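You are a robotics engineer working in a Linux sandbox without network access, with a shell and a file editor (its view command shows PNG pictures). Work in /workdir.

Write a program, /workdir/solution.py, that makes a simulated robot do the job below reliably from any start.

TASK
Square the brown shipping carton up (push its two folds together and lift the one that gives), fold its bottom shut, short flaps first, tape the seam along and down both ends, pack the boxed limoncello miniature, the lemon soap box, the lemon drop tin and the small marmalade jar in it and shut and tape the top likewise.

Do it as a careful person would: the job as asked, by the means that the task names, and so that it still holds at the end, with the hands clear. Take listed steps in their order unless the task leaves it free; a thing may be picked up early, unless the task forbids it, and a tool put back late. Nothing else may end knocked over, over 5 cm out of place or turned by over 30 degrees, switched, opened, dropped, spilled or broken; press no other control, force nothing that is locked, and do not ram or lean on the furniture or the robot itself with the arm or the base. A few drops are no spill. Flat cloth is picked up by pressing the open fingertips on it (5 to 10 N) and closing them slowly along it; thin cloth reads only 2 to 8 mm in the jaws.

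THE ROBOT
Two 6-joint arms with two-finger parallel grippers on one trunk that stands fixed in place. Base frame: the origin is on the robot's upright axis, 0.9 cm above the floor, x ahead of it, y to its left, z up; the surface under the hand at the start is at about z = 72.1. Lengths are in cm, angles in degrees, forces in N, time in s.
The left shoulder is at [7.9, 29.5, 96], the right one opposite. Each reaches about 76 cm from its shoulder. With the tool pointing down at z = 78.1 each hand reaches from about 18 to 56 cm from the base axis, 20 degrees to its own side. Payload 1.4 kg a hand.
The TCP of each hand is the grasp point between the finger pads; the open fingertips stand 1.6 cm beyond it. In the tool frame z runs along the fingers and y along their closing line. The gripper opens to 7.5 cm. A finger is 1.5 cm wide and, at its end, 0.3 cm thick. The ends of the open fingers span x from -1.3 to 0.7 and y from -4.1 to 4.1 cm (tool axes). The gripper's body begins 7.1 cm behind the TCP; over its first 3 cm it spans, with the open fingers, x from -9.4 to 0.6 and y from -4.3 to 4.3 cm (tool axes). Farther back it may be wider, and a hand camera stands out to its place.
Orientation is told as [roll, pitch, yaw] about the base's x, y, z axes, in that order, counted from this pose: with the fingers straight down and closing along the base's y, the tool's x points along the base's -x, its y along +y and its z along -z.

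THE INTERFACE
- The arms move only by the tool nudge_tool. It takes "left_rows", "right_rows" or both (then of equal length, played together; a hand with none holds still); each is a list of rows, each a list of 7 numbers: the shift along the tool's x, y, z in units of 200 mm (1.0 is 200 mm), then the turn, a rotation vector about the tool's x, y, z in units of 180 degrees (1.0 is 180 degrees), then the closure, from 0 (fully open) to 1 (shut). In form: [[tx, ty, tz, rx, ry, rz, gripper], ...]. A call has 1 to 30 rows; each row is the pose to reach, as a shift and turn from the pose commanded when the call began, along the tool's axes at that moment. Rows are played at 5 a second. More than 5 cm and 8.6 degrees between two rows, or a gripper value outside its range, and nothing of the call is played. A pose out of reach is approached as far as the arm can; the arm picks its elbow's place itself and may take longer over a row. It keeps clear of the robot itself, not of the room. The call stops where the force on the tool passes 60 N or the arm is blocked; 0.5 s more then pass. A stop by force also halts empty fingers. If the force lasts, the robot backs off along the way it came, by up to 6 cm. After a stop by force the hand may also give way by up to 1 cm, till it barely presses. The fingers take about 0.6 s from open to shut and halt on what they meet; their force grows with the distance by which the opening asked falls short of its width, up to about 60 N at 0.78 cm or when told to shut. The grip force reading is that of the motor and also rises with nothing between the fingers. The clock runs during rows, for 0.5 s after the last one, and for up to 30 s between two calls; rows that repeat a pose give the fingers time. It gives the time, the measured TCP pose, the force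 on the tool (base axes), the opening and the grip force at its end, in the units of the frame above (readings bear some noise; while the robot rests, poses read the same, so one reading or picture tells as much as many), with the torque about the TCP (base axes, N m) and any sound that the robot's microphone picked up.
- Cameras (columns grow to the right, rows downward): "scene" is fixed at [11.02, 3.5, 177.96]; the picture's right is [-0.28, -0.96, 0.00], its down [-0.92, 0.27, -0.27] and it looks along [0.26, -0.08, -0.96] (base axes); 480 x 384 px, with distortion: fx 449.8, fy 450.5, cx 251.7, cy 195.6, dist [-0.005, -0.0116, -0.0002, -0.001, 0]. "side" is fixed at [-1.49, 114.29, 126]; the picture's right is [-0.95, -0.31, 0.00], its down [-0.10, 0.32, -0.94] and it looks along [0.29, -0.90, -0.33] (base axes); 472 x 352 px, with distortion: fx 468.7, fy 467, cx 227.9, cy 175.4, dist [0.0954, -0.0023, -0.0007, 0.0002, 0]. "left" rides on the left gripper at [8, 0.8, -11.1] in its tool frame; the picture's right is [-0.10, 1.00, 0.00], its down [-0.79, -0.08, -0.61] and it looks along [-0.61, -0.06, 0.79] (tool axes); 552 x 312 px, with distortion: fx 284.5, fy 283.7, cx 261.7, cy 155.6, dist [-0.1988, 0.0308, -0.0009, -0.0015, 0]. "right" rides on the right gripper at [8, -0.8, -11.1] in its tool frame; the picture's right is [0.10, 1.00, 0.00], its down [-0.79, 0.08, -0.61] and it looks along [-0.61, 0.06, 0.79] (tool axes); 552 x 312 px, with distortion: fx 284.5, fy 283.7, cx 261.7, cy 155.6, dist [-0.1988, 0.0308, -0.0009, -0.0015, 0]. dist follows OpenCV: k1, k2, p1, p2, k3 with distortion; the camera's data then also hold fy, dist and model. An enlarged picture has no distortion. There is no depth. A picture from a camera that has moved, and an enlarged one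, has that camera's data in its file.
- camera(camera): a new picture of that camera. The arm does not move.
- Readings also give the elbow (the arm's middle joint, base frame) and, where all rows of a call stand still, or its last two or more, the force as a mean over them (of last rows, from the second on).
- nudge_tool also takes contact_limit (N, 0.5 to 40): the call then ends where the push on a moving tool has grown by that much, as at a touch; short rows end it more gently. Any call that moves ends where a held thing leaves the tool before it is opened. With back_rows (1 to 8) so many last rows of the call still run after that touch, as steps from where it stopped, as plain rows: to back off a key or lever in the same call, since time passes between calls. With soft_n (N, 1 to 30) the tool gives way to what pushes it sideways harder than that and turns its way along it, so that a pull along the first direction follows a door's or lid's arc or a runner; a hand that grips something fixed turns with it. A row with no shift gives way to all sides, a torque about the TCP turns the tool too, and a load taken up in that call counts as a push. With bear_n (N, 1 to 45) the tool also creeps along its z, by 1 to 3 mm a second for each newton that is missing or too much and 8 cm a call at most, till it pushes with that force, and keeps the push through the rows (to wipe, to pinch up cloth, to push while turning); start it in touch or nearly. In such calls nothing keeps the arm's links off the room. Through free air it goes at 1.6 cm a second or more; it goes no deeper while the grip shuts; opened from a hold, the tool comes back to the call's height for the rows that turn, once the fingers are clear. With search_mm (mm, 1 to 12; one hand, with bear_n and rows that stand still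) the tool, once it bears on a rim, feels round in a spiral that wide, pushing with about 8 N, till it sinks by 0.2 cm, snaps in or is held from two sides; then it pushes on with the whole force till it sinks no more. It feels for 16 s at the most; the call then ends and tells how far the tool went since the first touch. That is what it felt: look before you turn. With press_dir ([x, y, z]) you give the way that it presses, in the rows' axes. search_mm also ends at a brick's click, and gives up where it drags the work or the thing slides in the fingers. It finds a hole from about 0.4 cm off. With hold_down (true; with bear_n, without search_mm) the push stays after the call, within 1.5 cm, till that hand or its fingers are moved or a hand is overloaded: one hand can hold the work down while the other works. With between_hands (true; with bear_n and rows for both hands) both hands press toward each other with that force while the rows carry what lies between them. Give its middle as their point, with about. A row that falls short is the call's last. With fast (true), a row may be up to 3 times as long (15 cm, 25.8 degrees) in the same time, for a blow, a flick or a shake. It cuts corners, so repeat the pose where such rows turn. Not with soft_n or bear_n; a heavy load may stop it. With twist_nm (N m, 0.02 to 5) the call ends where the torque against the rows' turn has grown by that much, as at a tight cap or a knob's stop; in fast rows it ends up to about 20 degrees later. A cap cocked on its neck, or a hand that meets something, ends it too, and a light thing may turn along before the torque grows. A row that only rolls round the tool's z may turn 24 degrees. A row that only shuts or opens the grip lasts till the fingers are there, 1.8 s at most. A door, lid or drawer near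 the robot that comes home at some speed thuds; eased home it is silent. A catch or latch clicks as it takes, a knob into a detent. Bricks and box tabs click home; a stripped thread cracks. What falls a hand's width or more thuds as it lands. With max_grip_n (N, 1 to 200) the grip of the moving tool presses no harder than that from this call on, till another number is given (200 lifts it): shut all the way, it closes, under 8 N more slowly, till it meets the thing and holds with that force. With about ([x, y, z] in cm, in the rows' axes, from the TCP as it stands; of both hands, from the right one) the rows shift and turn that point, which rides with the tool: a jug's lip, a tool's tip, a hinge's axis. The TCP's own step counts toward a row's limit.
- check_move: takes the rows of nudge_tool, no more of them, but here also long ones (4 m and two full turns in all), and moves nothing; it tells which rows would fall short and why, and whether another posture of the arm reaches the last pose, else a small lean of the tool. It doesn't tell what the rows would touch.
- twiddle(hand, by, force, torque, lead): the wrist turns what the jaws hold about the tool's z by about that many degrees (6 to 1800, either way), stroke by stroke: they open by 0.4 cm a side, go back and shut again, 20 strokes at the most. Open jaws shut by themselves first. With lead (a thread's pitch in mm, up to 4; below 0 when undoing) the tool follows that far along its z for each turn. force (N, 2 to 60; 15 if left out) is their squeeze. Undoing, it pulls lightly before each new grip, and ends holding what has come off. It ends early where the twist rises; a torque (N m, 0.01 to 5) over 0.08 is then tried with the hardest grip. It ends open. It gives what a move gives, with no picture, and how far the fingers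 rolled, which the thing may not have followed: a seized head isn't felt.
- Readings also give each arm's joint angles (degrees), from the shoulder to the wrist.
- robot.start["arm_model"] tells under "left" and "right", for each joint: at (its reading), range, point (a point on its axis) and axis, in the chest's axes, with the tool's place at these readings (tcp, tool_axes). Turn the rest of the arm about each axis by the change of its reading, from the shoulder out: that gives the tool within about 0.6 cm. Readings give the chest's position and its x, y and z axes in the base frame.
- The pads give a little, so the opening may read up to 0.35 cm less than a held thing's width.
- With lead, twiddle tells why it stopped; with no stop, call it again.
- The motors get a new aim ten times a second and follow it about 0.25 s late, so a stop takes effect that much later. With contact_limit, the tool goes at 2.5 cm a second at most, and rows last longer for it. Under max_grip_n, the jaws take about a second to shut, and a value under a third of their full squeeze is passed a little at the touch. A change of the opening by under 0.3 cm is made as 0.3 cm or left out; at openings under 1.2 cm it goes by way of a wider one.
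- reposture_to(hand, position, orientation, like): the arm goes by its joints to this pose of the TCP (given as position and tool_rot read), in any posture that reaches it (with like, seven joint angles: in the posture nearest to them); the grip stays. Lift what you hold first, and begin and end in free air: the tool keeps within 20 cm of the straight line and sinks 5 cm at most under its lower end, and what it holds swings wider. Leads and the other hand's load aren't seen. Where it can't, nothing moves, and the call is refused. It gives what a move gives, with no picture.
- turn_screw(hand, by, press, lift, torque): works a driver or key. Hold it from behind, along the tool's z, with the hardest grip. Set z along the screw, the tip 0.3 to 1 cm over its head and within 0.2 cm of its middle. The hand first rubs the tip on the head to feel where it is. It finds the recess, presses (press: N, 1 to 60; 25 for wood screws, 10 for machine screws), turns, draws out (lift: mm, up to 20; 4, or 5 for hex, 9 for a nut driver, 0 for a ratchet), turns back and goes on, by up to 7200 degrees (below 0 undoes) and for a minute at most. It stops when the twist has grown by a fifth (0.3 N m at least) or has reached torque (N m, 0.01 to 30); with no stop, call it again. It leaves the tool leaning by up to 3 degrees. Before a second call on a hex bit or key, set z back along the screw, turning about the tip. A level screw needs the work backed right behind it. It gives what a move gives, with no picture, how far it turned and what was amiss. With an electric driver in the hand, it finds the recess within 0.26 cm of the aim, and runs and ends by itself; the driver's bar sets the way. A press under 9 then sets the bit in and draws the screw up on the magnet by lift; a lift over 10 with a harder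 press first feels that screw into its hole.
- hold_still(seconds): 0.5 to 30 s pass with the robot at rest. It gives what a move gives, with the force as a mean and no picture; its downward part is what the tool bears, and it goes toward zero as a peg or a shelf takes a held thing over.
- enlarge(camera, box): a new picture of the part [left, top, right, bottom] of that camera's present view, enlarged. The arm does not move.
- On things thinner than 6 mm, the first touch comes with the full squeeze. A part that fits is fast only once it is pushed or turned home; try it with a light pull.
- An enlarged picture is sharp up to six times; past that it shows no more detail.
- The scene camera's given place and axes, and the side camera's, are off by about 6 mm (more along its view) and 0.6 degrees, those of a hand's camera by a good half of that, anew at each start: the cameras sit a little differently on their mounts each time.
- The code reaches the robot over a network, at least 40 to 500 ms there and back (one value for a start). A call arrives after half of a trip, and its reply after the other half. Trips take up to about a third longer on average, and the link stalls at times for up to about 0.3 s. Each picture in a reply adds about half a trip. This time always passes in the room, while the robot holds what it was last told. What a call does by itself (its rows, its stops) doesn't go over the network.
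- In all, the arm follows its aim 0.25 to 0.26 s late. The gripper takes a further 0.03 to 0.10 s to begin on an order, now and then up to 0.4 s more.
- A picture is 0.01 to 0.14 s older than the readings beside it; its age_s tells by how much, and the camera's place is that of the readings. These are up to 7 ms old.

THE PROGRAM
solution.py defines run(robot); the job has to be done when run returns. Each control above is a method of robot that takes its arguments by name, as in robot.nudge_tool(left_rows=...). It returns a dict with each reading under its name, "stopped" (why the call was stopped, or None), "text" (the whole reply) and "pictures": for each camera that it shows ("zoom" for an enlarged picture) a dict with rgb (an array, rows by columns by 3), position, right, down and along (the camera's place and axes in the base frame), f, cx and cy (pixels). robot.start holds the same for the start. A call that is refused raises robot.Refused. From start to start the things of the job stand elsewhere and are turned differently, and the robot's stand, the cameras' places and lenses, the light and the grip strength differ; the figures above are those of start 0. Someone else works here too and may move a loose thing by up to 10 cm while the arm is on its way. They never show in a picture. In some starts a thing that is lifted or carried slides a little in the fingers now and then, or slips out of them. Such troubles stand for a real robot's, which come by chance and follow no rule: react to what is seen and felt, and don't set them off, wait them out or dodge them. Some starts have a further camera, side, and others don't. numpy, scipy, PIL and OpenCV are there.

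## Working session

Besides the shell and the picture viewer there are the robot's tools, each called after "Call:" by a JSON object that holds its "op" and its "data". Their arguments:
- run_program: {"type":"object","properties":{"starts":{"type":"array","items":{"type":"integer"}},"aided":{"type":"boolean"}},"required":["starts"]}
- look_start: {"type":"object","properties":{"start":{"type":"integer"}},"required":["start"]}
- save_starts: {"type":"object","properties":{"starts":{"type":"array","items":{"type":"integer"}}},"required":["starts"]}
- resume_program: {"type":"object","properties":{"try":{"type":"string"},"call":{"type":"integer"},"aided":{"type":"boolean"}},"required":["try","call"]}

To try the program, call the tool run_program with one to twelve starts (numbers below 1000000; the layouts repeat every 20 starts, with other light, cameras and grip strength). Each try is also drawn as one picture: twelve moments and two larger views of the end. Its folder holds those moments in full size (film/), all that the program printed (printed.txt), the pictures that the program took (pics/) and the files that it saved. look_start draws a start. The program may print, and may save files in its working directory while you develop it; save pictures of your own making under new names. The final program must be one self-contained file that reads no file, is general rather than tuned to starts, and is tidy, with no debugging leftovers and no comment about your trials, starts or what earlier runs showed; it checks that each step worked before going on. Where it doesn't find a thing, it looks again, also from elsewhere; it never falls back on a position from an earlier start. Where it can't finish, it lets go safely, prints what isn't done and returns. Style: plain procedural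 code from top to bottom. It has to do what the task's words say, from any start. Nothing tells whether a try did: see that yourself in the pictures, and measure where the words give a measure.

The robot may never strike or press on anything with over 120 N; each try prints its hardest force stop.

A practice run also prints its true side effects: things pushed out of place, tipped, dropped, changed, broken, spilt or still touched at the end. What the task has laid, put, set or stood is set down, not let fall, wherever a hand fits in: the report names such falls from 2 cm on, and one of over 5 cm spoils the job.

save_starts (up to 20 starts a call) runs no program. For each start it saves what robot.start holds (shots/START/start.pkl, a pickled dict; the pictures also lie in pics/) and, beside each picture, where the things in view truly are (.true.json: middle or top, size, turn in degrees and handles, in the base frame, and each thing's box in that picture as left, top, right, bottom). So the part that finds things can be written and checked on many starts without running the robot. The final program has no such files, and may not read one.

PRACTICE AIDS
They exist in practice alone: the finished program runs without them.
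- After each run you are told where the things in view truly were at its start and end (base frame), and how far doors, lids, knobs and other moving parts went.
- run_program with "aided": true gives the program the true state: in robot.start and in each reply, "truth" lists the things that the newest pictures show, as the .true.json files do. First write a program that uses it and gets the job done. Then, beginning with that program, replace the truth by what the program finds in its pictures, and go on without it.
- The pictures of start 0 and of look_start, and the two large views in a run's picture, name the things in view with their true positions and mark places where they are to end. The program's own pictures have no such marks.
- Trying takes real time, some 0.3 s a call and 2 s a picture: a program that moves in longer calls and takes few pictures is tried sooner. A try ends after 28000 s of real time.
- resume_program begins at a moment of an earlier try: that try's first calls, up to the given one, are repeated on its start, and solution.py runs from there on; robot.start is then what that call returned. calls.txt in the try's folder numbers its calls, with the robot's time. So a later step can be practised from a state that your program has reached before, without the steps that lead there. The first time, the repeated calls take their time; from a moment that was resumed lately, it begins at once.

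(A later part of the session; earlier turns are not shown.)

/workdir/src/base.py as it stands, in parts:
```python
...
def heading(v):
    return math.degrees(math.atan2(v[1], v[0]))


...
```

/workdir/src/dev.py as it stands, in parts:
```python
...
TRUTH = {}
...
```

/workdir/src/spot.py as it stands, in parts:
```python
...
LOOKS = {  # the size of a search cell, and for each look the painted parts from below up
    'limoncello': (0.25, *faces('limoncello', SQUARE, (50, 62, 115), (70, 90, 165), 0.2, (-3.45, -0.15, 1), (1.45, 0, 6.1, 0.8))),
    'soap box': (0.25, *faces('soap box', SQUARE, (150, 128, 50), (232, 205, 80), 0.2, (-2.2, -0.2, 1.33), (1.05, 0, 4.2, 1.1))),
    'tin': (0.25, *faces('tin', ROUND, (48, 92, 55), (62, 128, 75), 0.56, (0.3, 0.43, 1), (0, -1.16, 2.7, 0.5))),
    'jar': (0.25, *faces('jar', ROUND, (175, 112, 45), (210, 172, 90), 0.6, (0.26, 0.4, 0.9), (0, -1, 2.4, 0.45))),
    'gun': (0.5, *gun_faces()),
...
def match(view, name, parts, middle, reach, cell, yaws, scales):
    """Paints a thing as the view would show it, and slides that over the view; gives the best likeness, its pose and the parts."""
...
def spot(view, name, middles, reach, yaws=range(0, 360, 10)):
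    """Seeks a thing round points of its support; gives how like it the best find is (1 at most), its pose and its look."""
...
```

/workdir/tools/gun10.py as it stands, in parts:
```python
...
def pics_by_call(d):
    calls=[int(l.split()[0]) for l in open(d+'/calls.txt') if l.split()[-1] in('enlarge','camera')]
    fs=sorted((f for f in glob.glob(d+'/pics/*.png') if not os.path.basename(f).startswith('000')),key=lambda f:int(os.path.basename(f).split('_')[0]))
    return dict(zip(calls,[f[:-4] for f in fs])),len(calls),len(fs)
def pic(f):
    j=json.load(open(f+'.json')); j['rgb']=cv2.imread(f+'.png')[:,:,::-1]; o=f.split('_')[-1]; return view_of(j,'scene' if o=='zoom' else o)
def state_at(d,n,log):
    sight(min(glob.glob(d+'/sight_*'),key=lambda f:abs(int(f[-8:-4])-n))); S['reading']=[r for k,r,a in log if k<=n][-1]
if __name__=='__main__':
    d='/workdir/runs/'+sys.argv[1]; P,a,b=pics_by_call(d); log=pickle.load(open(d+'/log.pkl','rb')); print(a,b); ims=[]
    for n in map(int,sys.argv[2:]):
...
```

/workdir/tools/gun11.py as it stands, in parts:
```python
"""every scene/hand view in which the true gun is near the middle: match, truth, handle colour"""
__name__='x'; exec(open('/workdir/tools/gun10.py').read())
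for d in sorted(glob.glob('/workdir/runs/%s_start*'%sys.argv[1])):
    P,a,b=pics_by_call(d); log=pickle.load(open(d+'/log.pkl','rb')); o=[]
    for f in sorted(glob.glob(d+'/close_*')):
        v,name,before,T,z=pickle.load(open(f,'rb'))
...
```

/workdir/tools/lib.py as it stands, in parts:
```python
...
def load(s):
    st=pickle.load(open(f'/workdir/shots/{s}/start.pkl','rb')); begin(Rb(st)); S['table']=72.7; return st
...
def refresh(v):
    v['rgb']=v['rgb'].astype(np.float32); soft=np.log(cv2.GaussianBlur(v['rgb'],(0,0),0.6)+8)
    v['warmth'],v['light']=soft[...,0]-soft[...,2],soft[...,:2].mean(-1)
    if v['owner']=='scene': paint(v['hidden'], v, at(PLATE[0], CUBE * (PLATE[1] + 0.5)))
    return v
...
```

Call:
{"op": "run_program", "data": {"starts": [143,149,110,115,2,112], "aided": true}}

```text
start 143: the program ran to its end; ended at 1219 s after 1108 calls; force stops 0; side effects: order mini broken; picture: runs/117_start143/film.png
truly, at the start (base frame, cm): brown shipping carton middle [37.4, -17.9, 73.1], turned -74.0 degrees; boxed limoncello miniature middle [49.3, 16.1, 75.5], turned -150.0 degrees; brown shipping carton inside top [33.1, -19.1, 80.7], turned -74.0 degrees; lemon soap box middle [45.3, 24.0, 75.1], turned -150.0 degrees; lemon drop tin middle [58.5, 8.6, 75.2], turned -153.0 degrees; small marmalade jar middle [50.0, 4.2, 75.7], turned -153.0 degrees; brown shipping carton back wall middle [41.5, -32.3, 74.0], turned to 178.0 degrees (shut 90.0, open 0.0); brown shipping carton back bottom flap middle [33.0, -34.7, 74.0], turned to 0.0 degrees (shut 90.0, open 0.0); brown shipping carton left wall middle [36.4, -14.5, 73.7], turned to 2.0 degrees (shut 90.0, open 0.0); brown shipping carton front bottom flap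 middle [28.8, -20.3, 73.1], turned to 0.0 degrees (shut 90.0, open 0.0); terracotta tile middle [41.5, 59.3, 73.3], turned -94.0 degrees; brown shipping carton back top flap middle [50.0, -29.8, 74.0], turned to 0.0 degrees (shut 90.0, open 0.0); brown shipping carton left bottom flap middle [28.2, -16.8, 73.7], turned to 0.0 degrees (shut 90.0, open 0.0); brown shipping carton front top flap middle [45.9, -15.4, 73.1], turned to 0.0 degrees (shut 90.0, open 0.0); brown shipping carton left top flap middle [44.6, -12.1, 73.7], turned to 0.0 degrees (shut 90.0, open 0.0); brown shipping carton right top flap middle [50.6, -33.3, 73.3], turned to -0.0 degrees (shut 90.0, open 0.0)
truly, at the end (base frame, cm): brown shipping carton middle [37.4, -17.9, 73.1], turned -74.0 degrees; boxed limoncello miniature middle [51.5, 17.0, 75.5], turned -152.0 degrees; brown shipping carton inside top [33.1, -19.1, 80.7], turned -74.0 degrees; lemon soap box middle [45.3, 24.0, 75.1], turned -150.0 degrees; lemon drop tin middle [58.5, 8.6, 75.2], turned -153.0 degrees; small marmalade jar middle [50.0, 4.2, 75.7], turned -153.0 degrees
truly, parts that move: brown shipping carton back wall turns from 90 (shut) to 0 (open) degrees: 178 at the start, 178 to 178 on the way, 178 at the end; brown shipping carton back bottom flap turns from 90 (shut) to 0 (open) degrees: 0 at the start, 0 to 0 on the way, 0 at the end; brown shipping carton left wall turns from 90 (shut) to 0 (open) degrees: 2 at the start, 2 to 2 on the way, 2 at the end; brown shipping carton front bottom flap turns from 90 (shut) to 0 (open) degrees: 0 at the start, 0 to 0 on the way, 0 at the end; brown shipping carton back top flap turns from 90 (shut) to 0 (open) degrees: 0 at the start, 0 to 0 on the way, 0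 at the end; brown shipping carton left bottom flap turns from 90 (shut) to 0 (open) degrees: 0 at the start, 0 to 0 on the way, 0 at the end; brown shipping carton front top flap turns from 90 (shut) to 0 (open) degrees: 0 at the start, 0 to 0 on the way, 0 at the end; brown shipping carton left top flap turns from 90 (shut) to 0 (open) degrees: 0 at the start, 0 to 0 on the way, 0 at the end
left 3.6 6

start 149: the program ran to its end; ended at 1120 s after 884 calls; force stops 0; side effects: order mini broken; picture: runs/117_start149/film.png
truly, at the start (base frame, cm): brown shipping carton middle [28.3, -11.6, 72.2], turned -11.0 degrees; boxed limoncello miniature middle [40.3, 16.9, 74.7], turned -107.0 degrees; brown shipping carton inside top [27.4, -15.9, 79.9], turned -11.0 degrees; lemon soap box middle [31.9, 20.0, 74.3], turned -107.0 degrees; lemon drop tin middle [52.3, 17.7, 74.4], turned -110.0 degrees; small marmalade jar middle [48.9, 8.5, 75.0], turned -110.0 degrees; brown shipping carton back wall middle [43.0, -14.5, 73.1], turned to 178.0 degrees (shut 90.0, open 0.0); brown shipping carton back bottom flap middle [41.3, -23.2, 73.1], turned to 0.0 degrees (shut 90.0, open 0.0); brown shipping carton back top flap middle [44.7, -5.8, 73.1], turned to 0.0 degrees (shut 90.0, open 0.0); brown shipping carton left wall middle [24.9, -10.9, 72.9], turned to 2.0 degrees (shut 90.0, open 0.0); brown shipping carton front bottom flap middle [26.6, -20.3, 72.2], turned to 0.0 degrees (shut 90.0, open 0.0); brown shipping carton front top flap middle [30.0, -2.9, 72.2], turned to 0.0 degrees (shut 90.0, open 0.0); brown shipping carton right top flap middle [48.1, -6.8, 72.5], turned to -0.0 degrees (shut 90.0, open 0.0); brown shipping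 carton left bottom flap middle [23.2, -19.2, 72.9], turned to 0.0 degrees (shut 90.0, open 0.0); brown shipping carton left top flap middle [26.5, -2.6, 72.9], turned to 0.0 degrees (shut 90.0, open 0.0); terracotta tile middle [38.5, 60.7, 72.5], turned -95.0 degrees
truly, at the end (base frame, cm): brown shipping carton middle [28.3, -11.6, 72.2], turned -11.0 degrees; boxed limoncello miniature middle [40.4, 17.8, 74.7], turned -110.0 degrees; brown shipping carton inside top [27.4, -15.9, 79.9], turned -11.0 degrees; lemon soap box middle [32.0, 20.0, 74.3], turned -107.0 degrees; lemon drop tin middle [52.3, 17.7, 74.4], turned -110.0 degrees; small marmalade jar middle [48.9, 8.5, 75.0], turned -110.0 degrees
truly, parts that move: brown shipping carton back wall turns from 90 (shut) to 0 (open) degrees: 178 at the start, 178 to 178 on the way, 178 at the end; brown shipping carton back bottom flap turns from 90 (shut) to 0 (open) degrees: 0 at the start, 0 to 0 on the way, 0 at the end; brown shipping carton back top flap turns from 90 (shut) to 0 (open) degrees: 0 at the start, 0 to 0 on the way, 0 at the end; brown shipping carton left wall turns from 90 (shut) to 0 (open) degrees: 2 at the start, 2 to 2 on the way, 2 at the end; brown shipping carton front bottom flap turns from 90 (shut) to 0 (open) degrees: 0 at the start, 0 to 0 on the way, 0 at the end; brown shipping carton front top flap turns from 90 (shut) to 0 (open) degrees: 0 at the start, 0 to 0 on the way, 0 at the end; brown shipping carton right top flap turns from 90 (shut) to 0 (open) degrees: -0 at the start, -0 to -0 on the way, -0 at the end; brown shipping carton left bottom flap turns from 90 (shut) to 0 (open) degrees: 0 at the start, 0 to 0 on the way, 0 at the end
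left 3.7 6

start 110: the program ran to its end; ended at 815 s after 658 calls; force stops 0; side effects: none; picture: runs/117_start110/film.png
truly, at the start (base frame, cm): brown shipping carton middle [49.3, -6.8, 72.6], turned -31.0 degrees; boxed limoncello miniature middle [35.6, 30.7, 75.1], turned -175.0 degrees; brown shipping carton inside top [47.0, -10.6, 80.3], turned -31.0 degrees; lemon soap box middle [35.2, 39.7, 74.7], turned -175.0 degrees; lemon drop tin middle [40.8, 19.7, 74.7], turned -178.0 degrees; small marmalade jar middle [31.2, 19.3, 75.4], turned -178.0 degrees; order board middle [35.7, 28.6, 72.8], turned -178.0 degrees; brown shipping carton left bottom flap middle [41.9, -12.2, 73.2], turned to 0.0 degrees (shut 90.0, open 0.0); brown shipping carton left wall middle [46.3, -4.9, 73.2], turned to 2.0 degrees (shut 90.0, open 0.0); brown shipping carton front bottom flap middle [44.7, -14.3, 72.6], turned to 0.0 degrees (shut 90.0, open 0.0); brown shipping carton left top flap middle [50.8, 2.3, 73.2], turned to 0.0 degrees (shut 90.0, open 0.0); brown shipping carton front top flap middle [54.0, 0.8, 72.6], turned to 0.0 degrees (shut 90.0, open 0.0); brown shipping carton back bottom flap middle [57.5, -22.2, 73.5], turned to 0.0 degrees (shut 90.0, open 0.0); brown shipping carton back wall middle [62.1, -14.6, 73.5], turned to 178.0 degrees (shut 90.0, open 0.0); brown shipping carton back top flap middle [66.8, -7.0, 73.5], turned to 0.0 degrees (shut 90.0, open 0.0)
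truly, at the end (base frame, cm): brown shipping carton middle [49.3, -6.8, 72.6], turned -31.0 degrees; boxed limoncello miniature middle [39.2, 31.1, 75.1], turned -178.0 degrees; brown shipping carton inside top [47.0, -10.6, 80.3], turned -31.0 degrees; lemon soap box middle [35.2, 39.7, 74.7], turned -175.0 degrees; lemon drop tin middle [40.8, 19.7, 74.7], turned -178.0 degrees; small marmalade jar middle [31.2, 19.3, 75.4], turned -178.0 degrees
truly, parts that move: brown shipping carton left bottom flap turns from 90 (shut) to 0 (open) degrees: 0 at the start, 0 to 0 on the way, 0 at the end; brown shipping carton left wall turns from 90 (shut) to 0 (open) degrees: 2 at the start, 2 to 2 on the way, 2 at the end; brown shipping carton front bottom flap turns from 90 (shut) to 0 (open) degrees: 0 at the start, 0 to 0 on the way, 0 at the end; brown shipping carton left top flap turns from 90 (shut) to 0 (open) degrees: 0 at the start, 0 to 0 on the way, 0 at the end; brown shipping carton front top flap turns from 90 (shut) to 0 (open) degrees: 0 at the start, 0 to 0 on the way, 0 at the end; brown shipping carton back bottom flap turns from 90 (shut) to 0 (open) degrees: 0 at the start, 0 to 0 on the way, 0 at the end; brown shipping carton back wall turns from 90 (shut) to 0 (open) degrees: 178 at the start, 178 to 178 on the way, 178 at the end; brown shipping carton back top flap turns from 90 (shut) to 0 (open) degrees: 0 at the start, 0 to 0 on the way, 0 at the end
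left 3.7 6

start 115: the program ran to its end; ended at 786 s after 579 calls; force stops 0; side effects: order mini broken; picture: runs/117_start115/film.png
truly, at the start (base frame, cm): brown shipping carton middle [49.6, -11.7, 72.2], turned -96.0 degrees; boxed limoncello miniature middle [62.2, 21.3, 74.7], turned 172.0 degrees; brown shipping carton inside top [45.1, -11.2, 79.9], turned -96.0 degrees; lemon soap box middle [63.9, 29.9, 74.3], turned 172.0 degrees; lemon drop tin middle [64.5, 9.8, 74.2], turned 169.0 degrees; small marmalade jar middle [55.7, 11.5, 74.8], turned 169.0 degrees; brown shipping carton front bottom flap middle [40.7, -10.8, 72.2], turned to 0.0 degrees (shut 90.0, open 0.0); brown shipping carton left bottom flap middle [41.5, -7.3, 72.8], turned to 0.0 degrees (shut 90.0, open 0.0); brown shipping carton back bottom flap middle [39.2, -25.7, 73.1], turned to 0.0 degrees (shut 90.0, open 0.0); brown shipping carton right bottom flap middle [39.2, -29.2, 72.4], turned to -0.0 degrees (shut 90.0, open 0.0); brown shipping carton left wall middle [49.9, -8.2, 72.8], turned to 2.0 degrees (shut 90.0, open 0.0); brown shipping carton back wall middle [48.0, -26.6, 73.1], turned to 178.0 degrees (shut 90.0, open 0.0); brown shipping carton left top flap middle [58.4, -9.1, 72.8], turned to 0.0 degrees (shut 90.0, open 0.0); brown shipping carton front top flap middle [58.4, -12.6, 72.2], turned to 0.0 degrees (shut 90.0, open 0.0); brown shipping carton back top flap middle [56.9, -27.5, 73.1], turned to 0.0 degrees (shut 90.0, open 0.0); order board middle [61.8, 19.3, 72.4], turned 169.0 degrees
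truly, at the end (base frame, cm): brown shipping carton middle [49.6, -11.7, 72.2], turned -96.0 degrees; boxed limoncello miniature middle [54.9, 22.5, 74.7], turned 172.0 degrees; brown shipping carton inside top [45.1, -11.2, 79.9], turned -96.0 degrees; lemon soap box middle [63.9, 29.9, 74.3], turned 172.0 degrees; lemon drop tin middle [64.5, 9.8, 74.2], turned 169.0 degrees; small marmalade jar middle [55.7, 11.5, 74.8], turned 169.0 degrees
truly, parts that move: brown shipping carton front bottom flap turns from 90 (shut) to 0 (open) degrees: 0 at the start, 0 to 0 on the way, 0 at the end; brown shipping carton left bottom flap turns from 90 (shut) to 0 (open) degrees: 0 at the start, 0 to 0 on the way, 0 at the end; brown shipping carton back bottom flap turns from 90 (shut) to 0 (open) degrees: 0 at the start, 0 to 0 on the way, 0 at the end; brown shipping carton right bottom flap turns from 90 (shut) to 0 (open) degrees: -0 at the start, -0 to -0 on the way, -0 at the end; brown shipping carton left wall turns from 90 (shut) to 0 (open) degrees: 2 at the start, 2 to 2 on the way, 2 at the end; brown shipping carton back wall turns from 90 (shut) to 0 (open) degrees: 178 at the start, 178 to 178 on the way, 178 at the end; brown shipping carton left top flap turns from 90 (shut) to 0 (open) degrees: 0 at the start, 0 to 0 on the way, 0 at the end; brown shipping carton front top flap turns from 90 (shut) to 0 (open) degrees: 0 at the start, 0 to 0 on the way, 0 at the end
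left 3.9 -24

start 2: the program ran to its end; ended at 1157 s after 1052 calls; force stops 0; side effects: order mini broken; picture: runs/117_start2/film.png
truly, at the start (base frame, cm): brown shipping carton middle [34.8, -30.2, 72.5], turned -95.0 degrees; boxed limoncello miniature middle [58.3, -7.5, 75.1], turned 59.0 degrees; brown shipping carton inside top [30.3, -29.8, 80.2], turned -95.0 degrees; lemon soap box middle [64.9, -11.9, 74.7], turned 59.0 degrees; lemon drop tin middle [47.7, -5.9, 74.6], turned 56.0 degrees; small marmalade jar middle [52.9, 1.8, 75.1], turned 56.0 degrees; brown shipping carton back wall middle [33.5, -45.1, 73.4], turned to 178.0 degrees (shut 90.0, open 0.0); brown shipping carton back bottom flap middle [24.6, -44.3, 73.4], turned to 0.0 degrees (shut 90.0, open 0.0); brown shipping carton back top flap middle [42.3, -45.9, 73.4], turned to 0.0 degrees (shut 90.0, open 0.0); brown shipping carton left wall middle [35.1, -26.7, 73.2], turned to 2.0 degrees (shut 90.0, open 0.0); brown shipping carton front bottom flap middle [25.9, -29.4, 72.5], turned to 0.0 degrees (shut 90.0, open 0.0); brown shipping carton front top flap middle [43.6, -30.9, 72.5], turned to 0.0 degrees (shut 90.0, open 0.0); brown shipping carton left bottom flap middle [26.6, -25.9, 73.2], turned to 0.0 degrees (shut 90.0, open 0.0); brown shipping carton left top flap middle [43.5, -27.4, 73.2], turned to 0.0 degrees (shut 90.0, open 0.0); blue tape gun middle [34.9, -72.0, 75.3], turned -5.0 degrees; order board middle [56.8, -6.4, 72.7], turned 56.0 degrees
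truly, at the end (base frame, cm): brown shipping carton middle [34.8, -30.2, 72.5], turned -95.0 degrees; boxed limoncello miniature middle [57.8, -8.9, 75.1], turned 56.0 degrees; brown shipping carton inside top [30.3, -29.8, 80.2], turned -95.0 degrees; lemon soap box middle [64.9, -11.8, 74.7], turned 59.0 degrees; lemon drop tin middle [47.6, -5.9, 74.6], turned 56.0 degrees; small marmalade jar middle [52.8, 1.9, 75.1], turned 56.0 degrees
truly, parts that move: brown shipping carton back wall turns from 90 (shut) to 0 (open) degrees: 178 at the start, 178 to 178 on the way, 178 at the end; brown shipping carton back bottom flap turns from 90 (shut) to 0 (open) degrees: 0 at the start, 0 to 0 on the way, 0 at the end; brown shipping carton back top flap turns from 90 (shut) to 0 (open) degrees: 0 at the start, 0 to 0 on the way, 0 at the end; brown shipping carton left wall turns from 90 (shut) to 0 (open) degrees: 2 at the start, 2 to 2 on the way, 2 at the end; brown shipping carton front bottom flap turns from 90 (shut) to 0 (open) degrees: 0 at the start, 0 to 0 on the way, 0 at the end; brown shipping carton front top flap turns from 90 (shut) to 0 (open) degrees: 0 at the start, 0 to 0 on the way, 0 at the end; brown shipping carton left bottom flap turns from 90 (shut) to 0 (open) degrees: 0 at the start, 0 to 0 on the way, 0 at the end; brown shipping carton left top flap turns from 90 (shut) to 0 (open) degrees: 0 at the start, 0 to 0 on the way, 0 at the end
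right 3.9 -18

start 112: the program ran to its end; ended at 770 s after 685 calls; force stops 0; side effects: none; picture: runs/117_start112/film.png
truly, at the start (base frame, cm): brown shipping carton middle [25.0, -27.7, 72.8], turned -126.0 degrees; boxed limoncello miniature middle [42.7, -0.6, 75.3], turned -60.0 degrees; brown shipping carton inside top [21.4, -25.1, 80.5], turned -126.0 degrees; lemon soap box middle [35.2, -4.4, 74.9], turned -60.0 degrees; lemon drop tin middle [49.9, 7.9, 74.9], turned -63.0 degrees; small marmalade jar middle [53.9, 0.1, 75.5], turned -63.0 degrees; terracotta tile middle [41.7, 44.4, 73.1], turned -103.0 degrees; brown shipping carton left top flap middle [34.0, -29.8, 73.5], turned to 0.0 degrees (shut 90.0, open 0.0); brown shipping carton front top flap middle [32.2, -32.8, 72.8], turned to 0.0 degrees (shut 90.0, open 0.0); folded blue t-shirt middle [60.4, 39.1, 77.8], turned -103.0 degrees; brown shipping carton left wall middle [27.1, -24.8, 73.5], turned to 2.0 degrees (shut 90.0, open 0.0); folded blue t-shirt middle [60.4, 38.6, 75.7], turned -102.0 degrees; folded blue t-shirt middle [60.4, 39.2, 73.7], turned -105.0 degrees; brown shipping carton back top flap middle [23.5, -45.0, 73.8], turned to 0.0 degrees (shut 90.0, open 0.0); brown shipping carton left bottom flap middle [20.2, -19.9, 73.5], turned to 0.0 degrees (shut 90.0, open 0.0); brown shipping carton back wall middle [16.3, -39.9, 73.8], turned to 178.0 degrees (shut 90.0, open 0.0)
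truly, at the end (base frame, cm): brown shipping carton middle [25.0, -27.7, 72.8], turned -126.0 degrees; boxed limoncello miniature middle [42.6, -1.5, 75.3], turned -58.0 degrees; brown shipping carton inside top [21.4, -25.1, 80.5], turned -126.0 degrees; lemon soap box middle [35.2, -4.4, 74.9], turned -60.0 degrees; lemon drop tin middle [49.9, 8.0, 74.9], turned -63.0 degrees; small marmalade jar middle [53.9, 0.1, 75.5], turned -63.0 degrees
truly, parts that move: brown shipping carton left top flap turns from 90 (shut) to 0 (open) degrees: 0 at the start, 0 to 0 on the way, 0 at the end; brown shipping carton front top flap turns from 90 (shut) to 0 (open) degrees: 0 at the start, 0 to 0 on the way, 0 at the end; brown shipping carton left wall turns from 90 (shut) to 0 (open) degrees: 2 at the start, 2 to 2 on the way, 2 at the end; brown shipping carton back top flap turns from 90 (shut) to 0 (open) degrees: 0 at the start, 0 to 0 on the way, 0 at the end; brown shipping carton left bottom flap turns from 90 (shut) to 0 (open) degrees: 0 at the start, 0 to 0 on the way, 0 at the end; brown shipping carton back wall turns from 90 (shut) to 0 (open) degrees: 178 at the start, 178 to 178 on the way, 178 at the end; brown shipping carton front bottom flap turns from 90 (shut) to 0 (open) degrees: 0 at the start, 0 to 0 on the way, 0 at the end; brown shipping carton back bottom flap turns from 90 (shut) to 0 (open) degrees: 0 at the start, 0 to 0 on the way, 0 at the end
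right 3.8 6
```

```bash
cd /workdir && for s in 143 149 115 2; do echo "== $s"; awk '{print} /C/{exit}' runs/117_start$s/log.txt | awk '{s=""; for(i=(NF>4?NF-3:1);i<=NF;i++) s=s" "$i; print NR s}' | tail -7; done; for s in 110 112; do echo == $s; awk '{printf "%s %s | ",$(NF-1),$NF}' runs/117_start$s/log.txt | cut -c1-800; done
```

```text
== 143
1 3.79:3.67/2.6 3.73:3.73/2.6 3.67:3.62/4.7 ^3.59/4.3
2 3.69:3.62/1.6 3.63:3.59/3.5 >3.59/4.1 ^2.94/14.5C
== 149
12 3.46:3.44/1.3 3.40:3.38/6.5 >3.38/6.7 ^3.36/6.3
13 3.55:3.55/1.7 3.49:3.51/2.3S 3.43:3.46/3.5 ^3.42/0.5
14 3.52:3.44/0.8 3.46:3.40/3.5 >3.40/3.0 ^3.38/3.6
15 3.70:3.63/2.1 3.58:3.59/2.8 3.52:3.57/3.6 ^3.51/1.2
16 3.45:3.46/2.5 3.39:3.44/3.7 >3.44/3.6 ^3.38/4.2
17 3.51:3.46/2.7 3.45:3.44/3.7 ^3.40/1.9
18 3.64:3.61/2.3 3.58:3.51/4.5 >3.51/4.2 ^3.21/4.3C
== 115
24 3.99:3.98/3.3 3.93:3.96/4.8 >3.96/4.0 ^3.94/3.0
25 3.88:3.89/3.7 ^3.88/2.9
26 4.02:4.02/1.5 3.96:3.94/6.2 >3.94/6.3 ^3.92/5.9
27 4.19:4.08/1.4 4.01:3.95/3.6 ^3.94/2.1
28 3.91:4.00/2.0 3.85:3.92/6.2 >3.92/5.9 ^3.91/5.8
29 4.08:4.06/1.4 4.02:4.02/3.5 ^3.97/1.7
30 3.80:3.88/3.0 3.74:3.78/19.8 >3.34/6.5C ^3.34/7.3
== 2
1 4.03:3.96/2.7 3.97:3.98/1.6 3.91:3.94/3.5 ^3.91/1.7
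2 4.29:4.27/3.2 4.23:4.25/3.7 >4.25/4.0 ^3.82/7.2
3 4.18:4.03/1.6 4.06:4.03/2.3 4.00:3.98/4.3 ^3.98/3.3
4 4.06:4.03/1.6 4.00:3.89/3.8 >3.89/3.3 ^3.48/8.4C
== 110
3.71:3.77/4.4 ^3.70/1.0 | >3.79/4.0 ^3.65/6.5 | 3.68:3.72/3.5 ^3.68/1.0 | >3.75/4.1 ^3.64/5.6 | 3.72:3.74/3.4 ^3.70/0.7 | >3.84/4.8 ^3.67/4.2 | 3.69:3.77/4.3 ^3.70/0.6 | >3.70/4.0 ^3.64/4.6 | 3.68:3.75/3.5 ^3.70/0.9 | >3.77/7.1 ^3.64/4.3 | 3.80:3.81/5.9 ^3.71/0.9 | >3.67/3.0 ^3.64/4.4 | 3.61:3.65/6.4 ^3.63/4.9 | >3.64/4.8 ^3.64/4.5 | 3.76:3.79/7.1 ^3.68/0.8 | >3.70/3.8 ^3.64/3.9 | 3.75:3.72/6.0 ^3.65/2.8 | >3.86/6.6 ^3.58/3.8 | 3.76:3.79/3.8 ^3.72/0.1 | >3.67/3.5 ^3.57/6.0 | 3.87:3.84/3.8 ^3.75/0.0 | >3.65/4.0 ^3.57/6.0 | 3.52:3.56/8.4 ^3.56/8.0 | >3.86/2.9 ^3.58/3.9 | 3.62:3.67/4.1 ^3.63/1.4 | >3.63/4.5 ^3.58/3.6 | 3.57:3.63/7.4 ^3.58/4.8 | >3.63/7.0 ^3.58/4.2 | 3.88:3.82/4.8 ^3.74/1.3 | >3.68/3.1 ^3.57/6.0 | 
== 112
4.05:4.00/4.4 ^3.93/0.4 | >3.84/4.4 ^3.75/4.6 | 3.78:3.77/3.5 ^3.77/3.5 | >3.84/6.0 ^3.84/6.1 | 3.88:3.89/4.0 ^3.82/0.3 | >3.86/4.2 ^3.86/4.3 | 3.91:3.84/4.1 ^3.77/0.9 | >3.75/4.2 ^3.75/4.6 | 3.84:3.91/4.3 ^3.84/0.3 | >3.96/4.0 ^3.82/5.1 | 3.78:3.84/19.1 ^3.89/0.2 | >3.66/5.7 ^3.66/5.6 | 3.65:3.68/7.1 ^3.61/3.8 | >3.66/3.8 ^3.66/3.3 | 3.74:3.68/4.6 ^3.61/1.5 | >3.61/4.3 ^3.61/4.4 | 3.73:3.73/5.0 ^3.70/3.6 | >3.73/3.5 ^3.61/5.9 | 3.80:3.82/3.7 ^3.75/0.2 | >3.82/4.5 ^3.68/6.0 | 3.79:3.80/6.9 ^3.68/0.6 | >3.73/5.4 ^3.61/6.0 | 3.74:3.68/4.9 ^3.63/1.4 | >3.70/3.3 ^3.61/6.9 | 3.60:3.61/7.0 ^3.61/6.8 | >3.66/4.1 ^3.66/4.0 | 3.73:3.82/4.5 ^3.73/0.1 | >3.73/4.3 ^3.61/5.7 | 3.80:3.75/4.9 ^3.68/0.5 | >3.68/4.6 ^3.68/4.0 | 
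```

```bash
cd /workdir && cat > tools/wid1.py <<'E'
"""limoncello's size by vision against truth and jaw readings"""
__name__='x'; exec(open('/workdir/tools/gun10.py').read())
import re
def fine(v,G,parts,name='limoncello'):
    ss=np.arange(0.9,1.111,0.015); sc=np.array([match(v,name,parts,G[:3,3],0.5,0.05,heading(G[:3,0])+np.array([-1.,0,1]),[s])[0] for s in ss])
    k=np.clip(sc.argmax(),3,len(ss)-4); p=np.polyfit(ss[k-3:k+4],sc[k-3:k+4],2); return -p[1]/2/p[0],sc.max()
for d in sorted(glob.glob('/workdir/runs/%s_start*'%sys.argv[1])):
    P,a,b=pics_by_call(d); log=pickle.load(open(d+'/log.pkl','rb')); o=[]; L=0
    txt=open(d+'/log.txt').read(); g=lambda n:re.findall('close %s.*\n(?:.*\\] .*\n)*?   grip (\\S+) at (.)'%n,txt)
    for f in sorted(glob.glob(d+'/close_*')):
        vc,name,before,T,z=pickle.load(open(f,'rb'))
        if name!='limoncello': continue
        n=int(f[-8:-4]); m=max(k for k in P if k<n); L=T['boxed limoncello miniature']['size'][0]
        state_at(d,m,log); TRUTH.update(T)
        for v in (pic(P[m]),refresh(vc)):
            sc,G,parts=spot(v,name,[before[:3,3]],3); s,sc=fine(v,G,parts)
            o.append('%s%d %.2f %+.1f%%'%(v['owner'][0],[k is parts for k in LOOKS[name][1:]].index(True),sc,100*(s*11.4/L-1)))
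    if L: print(d[-3:],'w %.2f'%(L/3),' '.join(a+b for a,b in g('limoncello')),'soap',' '.join('%.2f%s'%(float(a[:4])*.76,b) for a,b in g('soap box')),'|',', '.join(o),flush=True)
E
(python3 tools/wid1.py 116; python3 tools/wid1.py 107) > /tmp/a.txt & python3 tools/wid1.py 110 > /tmp/b.txt; wait; cat /tmp/a.txt /tmp/b.txt
```

```text
Still running in the background as job /tmp/bash_jobs.1000/05313a035c35 (pid 24284).
```

```bash
cd /workdir; cat /tmp/bash_jobs.1000/05313a035c35/rc 2>/dev/null; echo; cat /tmp/a.txt | head -60; echo ----; cat /tmp/b.txt | head -60; ps aux | grep wid1 | head
```

```text
0

143 w 3.63 3.54/4l 3.16/7r soap 3.59l 3.59r | s0 0.69 -1.2%, l0 0.84 -2.3%, s0 0.80 -0.5%, r0 0.79 -1.2%
148 w 4.00 3.98/4l 4.05/2r soap 4.00l 3.99r | s0 0.84 -1.8%, l0 0.81 -2.2%, s0 0.80 -0.5%, r0 0.72 +0.2%
149 w 3.73 3.15/4l 3.15/8r soap 3.72l 3.73r | s0 0.70 -1.5%, l0 0.79 -2.3%, s0 0.60 -1.2%, r0 0.62 -1.5%
152 w 3.83 3.80/8r soap 3.82r | s0 0.84 -0.9%, r0 0.77 -1.7%
153 w 3.93 3.95/5r soap 3.91l 4.10r | s0 0.83 -1.8%, r0 0.72 -1.9%
154 w 4.00 3.94/7l 3.94/6r soap 3.96l 3.96r | s0 0.86 -2.1%, l0 0.81 -1.8%, s0 0.86 -1.9%, r0 0.71 -0.6%
155 w 3.97 3.91/4l 3.91/4r soap 3.91l 3.91r 3.93r | s0 0.81 -1.5%, l0 0.78 -2.6%, s0 0.72 -0.8%, r0 0.73 -0.6%
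156 w 3.90 3.84/3l 3.84/3r soap 3.84r | s0 0.77 -1.2%, l0 0.80 -2.9%, s0 0.81 -0.7%, r0 0.76 -0.1%
157 w 4.03 4.02/6r soap 4.01l 4.01r | s0 0.78 -1.0%, r0 0.74 +0.3%
159 w 3.67 3.60/4l 3.60/4r soap 3.61l 3.66r | s0 0.86 -1.9%, l0 0.77 -2.9%, s0 0.79 -1.0%, r0 0.74 -1.3%
103 w 3.63 3.65/5l 3.57/7r soap 3.61l 3.58r | s0 0.81 -1.3%, l0 0.80 -1.6%, s0 0.80 -1.4%, r0 0.75 -1.2%
107 w 3.90 3.84/5l 3.84/5r soap 3.85l 3.88r | s0 0.85 -2.2%, l0 0.80 -3.3%, s0 0.83 -1.4%, r0 0.77 +0.4%
109 w 3.73 3.72/4l 3.72/4r soap 3.70l 3.70r | s0 0.69 -1.5%, l0 0.77 -1.1%, s0 0.80 -0.6%, r0 0.77 +0.4%
110 w 3.73 3.68/4l 3.21/3r soap 3.70l 3.68r | s0 0.84 -2.0%, l0 0.83 -0.7%, s0 0.81 -1.0%, r0 0.77 -2.2%
112 w 3.83 3.77/4r soap 3.79r | s0 0.79 -1.0%, r0 0.74 -0.8%
113 w 3.93 3.98/4r soap 3.91l 3.91r | s0 0.83 -1.2%, r0 0.71 -4.5%
114 w 4.00 3.85/11l 3.92/4r soap 3.97l 3.97r | s0 0.84 -1.9%, l0 0.79 -1.0%, s0 0.83 -0.6%, r0 0.72 -0.2%
115 w 3.97 3.88/4l 3.38/7r soap 3.91l 3.91r | s0 0.81 -1.5%, l0 0.65 -4.1%, s0 0.70 -1.2%, r0 0.75 -2.3%
116 w 3.90 3.84/4l 3.84/5r soap 3.86r | s0 0.85 -1.4%, l0 0.81 -3.7%, s0 0.83 -1.1%, r0 0.78 -0.1%
117 w 4.03 4.56/5r 4.45/6r soap 4.00l 4.09r | s0 0.65 -0.2%, r0 0.74 -0.8%, s0 0.65 -0.2%, r0 0.73 -1.4%
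----
120 w 3.87 3.84/4l 3.82/8r soap 3.84r | s0 0.80 -1.7%, l0 0.75 -2.8%, s0 0.81 -1.0%, r0 0.62 +0.3%
121 w 4.07 3.98/6r soap 4.07r 4.04r | s0 0.83 -1.9%, r0 0.74 -1.8%
124 w 3.93 3.89/6l 3.89/4r soap 3.91l 3.91r | s0 0.78 -0.1%, l0 0.77 -1.3%, l0 0.68 -0.8%, r0 0.69 +0.9%
125 w 3.83 3.81/4l 3.81/4r soap 3.82l 3.82r | s0 0.75 -1.5%, l0 0.76 -2.0%, s0 0.77 +0.0%, r0 0.75 -0.4%
126 w 4.00 3.96/4l 3.94/4r soap 4.00l 3.98r | s0 0.75 -0.7%, l0 0.78 -1.8%, s0 0.84 +0.2%, r0 0.78 +0.6%
128 w 4.00 3.96/3l 3.96/4r soap 4.00l 3.98r | s0 0.67 -1.4%, l0 0.78 -1.8%, s0 0.76 +0.0%, r0 0.70 +0.8%
130 w 3.73 3.70/4l 3.70/4r soap 3.69l 3.67r | s0 0.84 -1.1%, l0 0.81 -0.7%, s0 0.68 -2.6%, r0 0.78 -1.4%
131 w 3.57 4.15/7l 3.52/3r soap 3.95l 3.67r 3.82r | s0 0.85 -0.7%, l0 0.83 -23.9%, s0 0.83 -0.2%, r0 0.80 +0.3%
135 w 3.97 3.93/4l 3.93/5r soap 3.95l 3.93r | s0 0.81 -1.6%, l0 0.74 -2.9%, s0 0.76 -0.8%, r0 0.78 -1.0%
137 w 4.03 4.45/6l 5.59/8l 5.93/9l 6.12/3l 5.93/7l 6.08/6l 6.00/7l 5.97/8l 5.85/5l 5.93/7l 5.40/8l 5.97/8l 5.62/8l 5.97/8l 5.09/7l 5.85/3l soap  | s0 0.72 -1.0%, l0 0.73 -1.5%, s0 0.70 -1.1%, l0 0.70 -1.6%, s0 0.65 -1.4%, l0 0.76 -1.9%, s0 0.66 -1.4%, l0 0.75 -1.7%, s0 0.67 -1.5%, l0 0.75 -1.9%, s0 0.67 -1.5%, l0 0.75 -1.9%, s0 0.68 -1.5%, l0 0.75 -1.7%, s0 0.68 -1.5%, l0 0.75 -1.8%, s0 0.70 -1.5%, l0 0.75 -1.4%, s0 0.70 -1.5%, l0 0.75 -1.8%, s0 0.73 -0.9%, r0 0.66 +1.4%, s0 0.73 -0.9%, l0 0.70 -1.1%, s0 0.74 -1.3%, r0 0.71 +0.1%, s0 0.73 -1.3%, l0 0.76 -1.6%, s0 0.74 -1.0%, l0 0.74 -1.1%, s0 0.75 -1.2%, l0 0.75 -1.3%, s0 0.69 -0.8%, l0 0.67 -0.7%, s0 0.73 -0.6%, l0 0.68 -0.6%
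138 w 3.57 3.53/2r soap 3.56l 3.58r | s0 0.77 -1.3%, r0 0.77 +1.3%
agent    24324  0.0  0.0   4320  2648 ?        S    03:07   0:00 grep wid1
```

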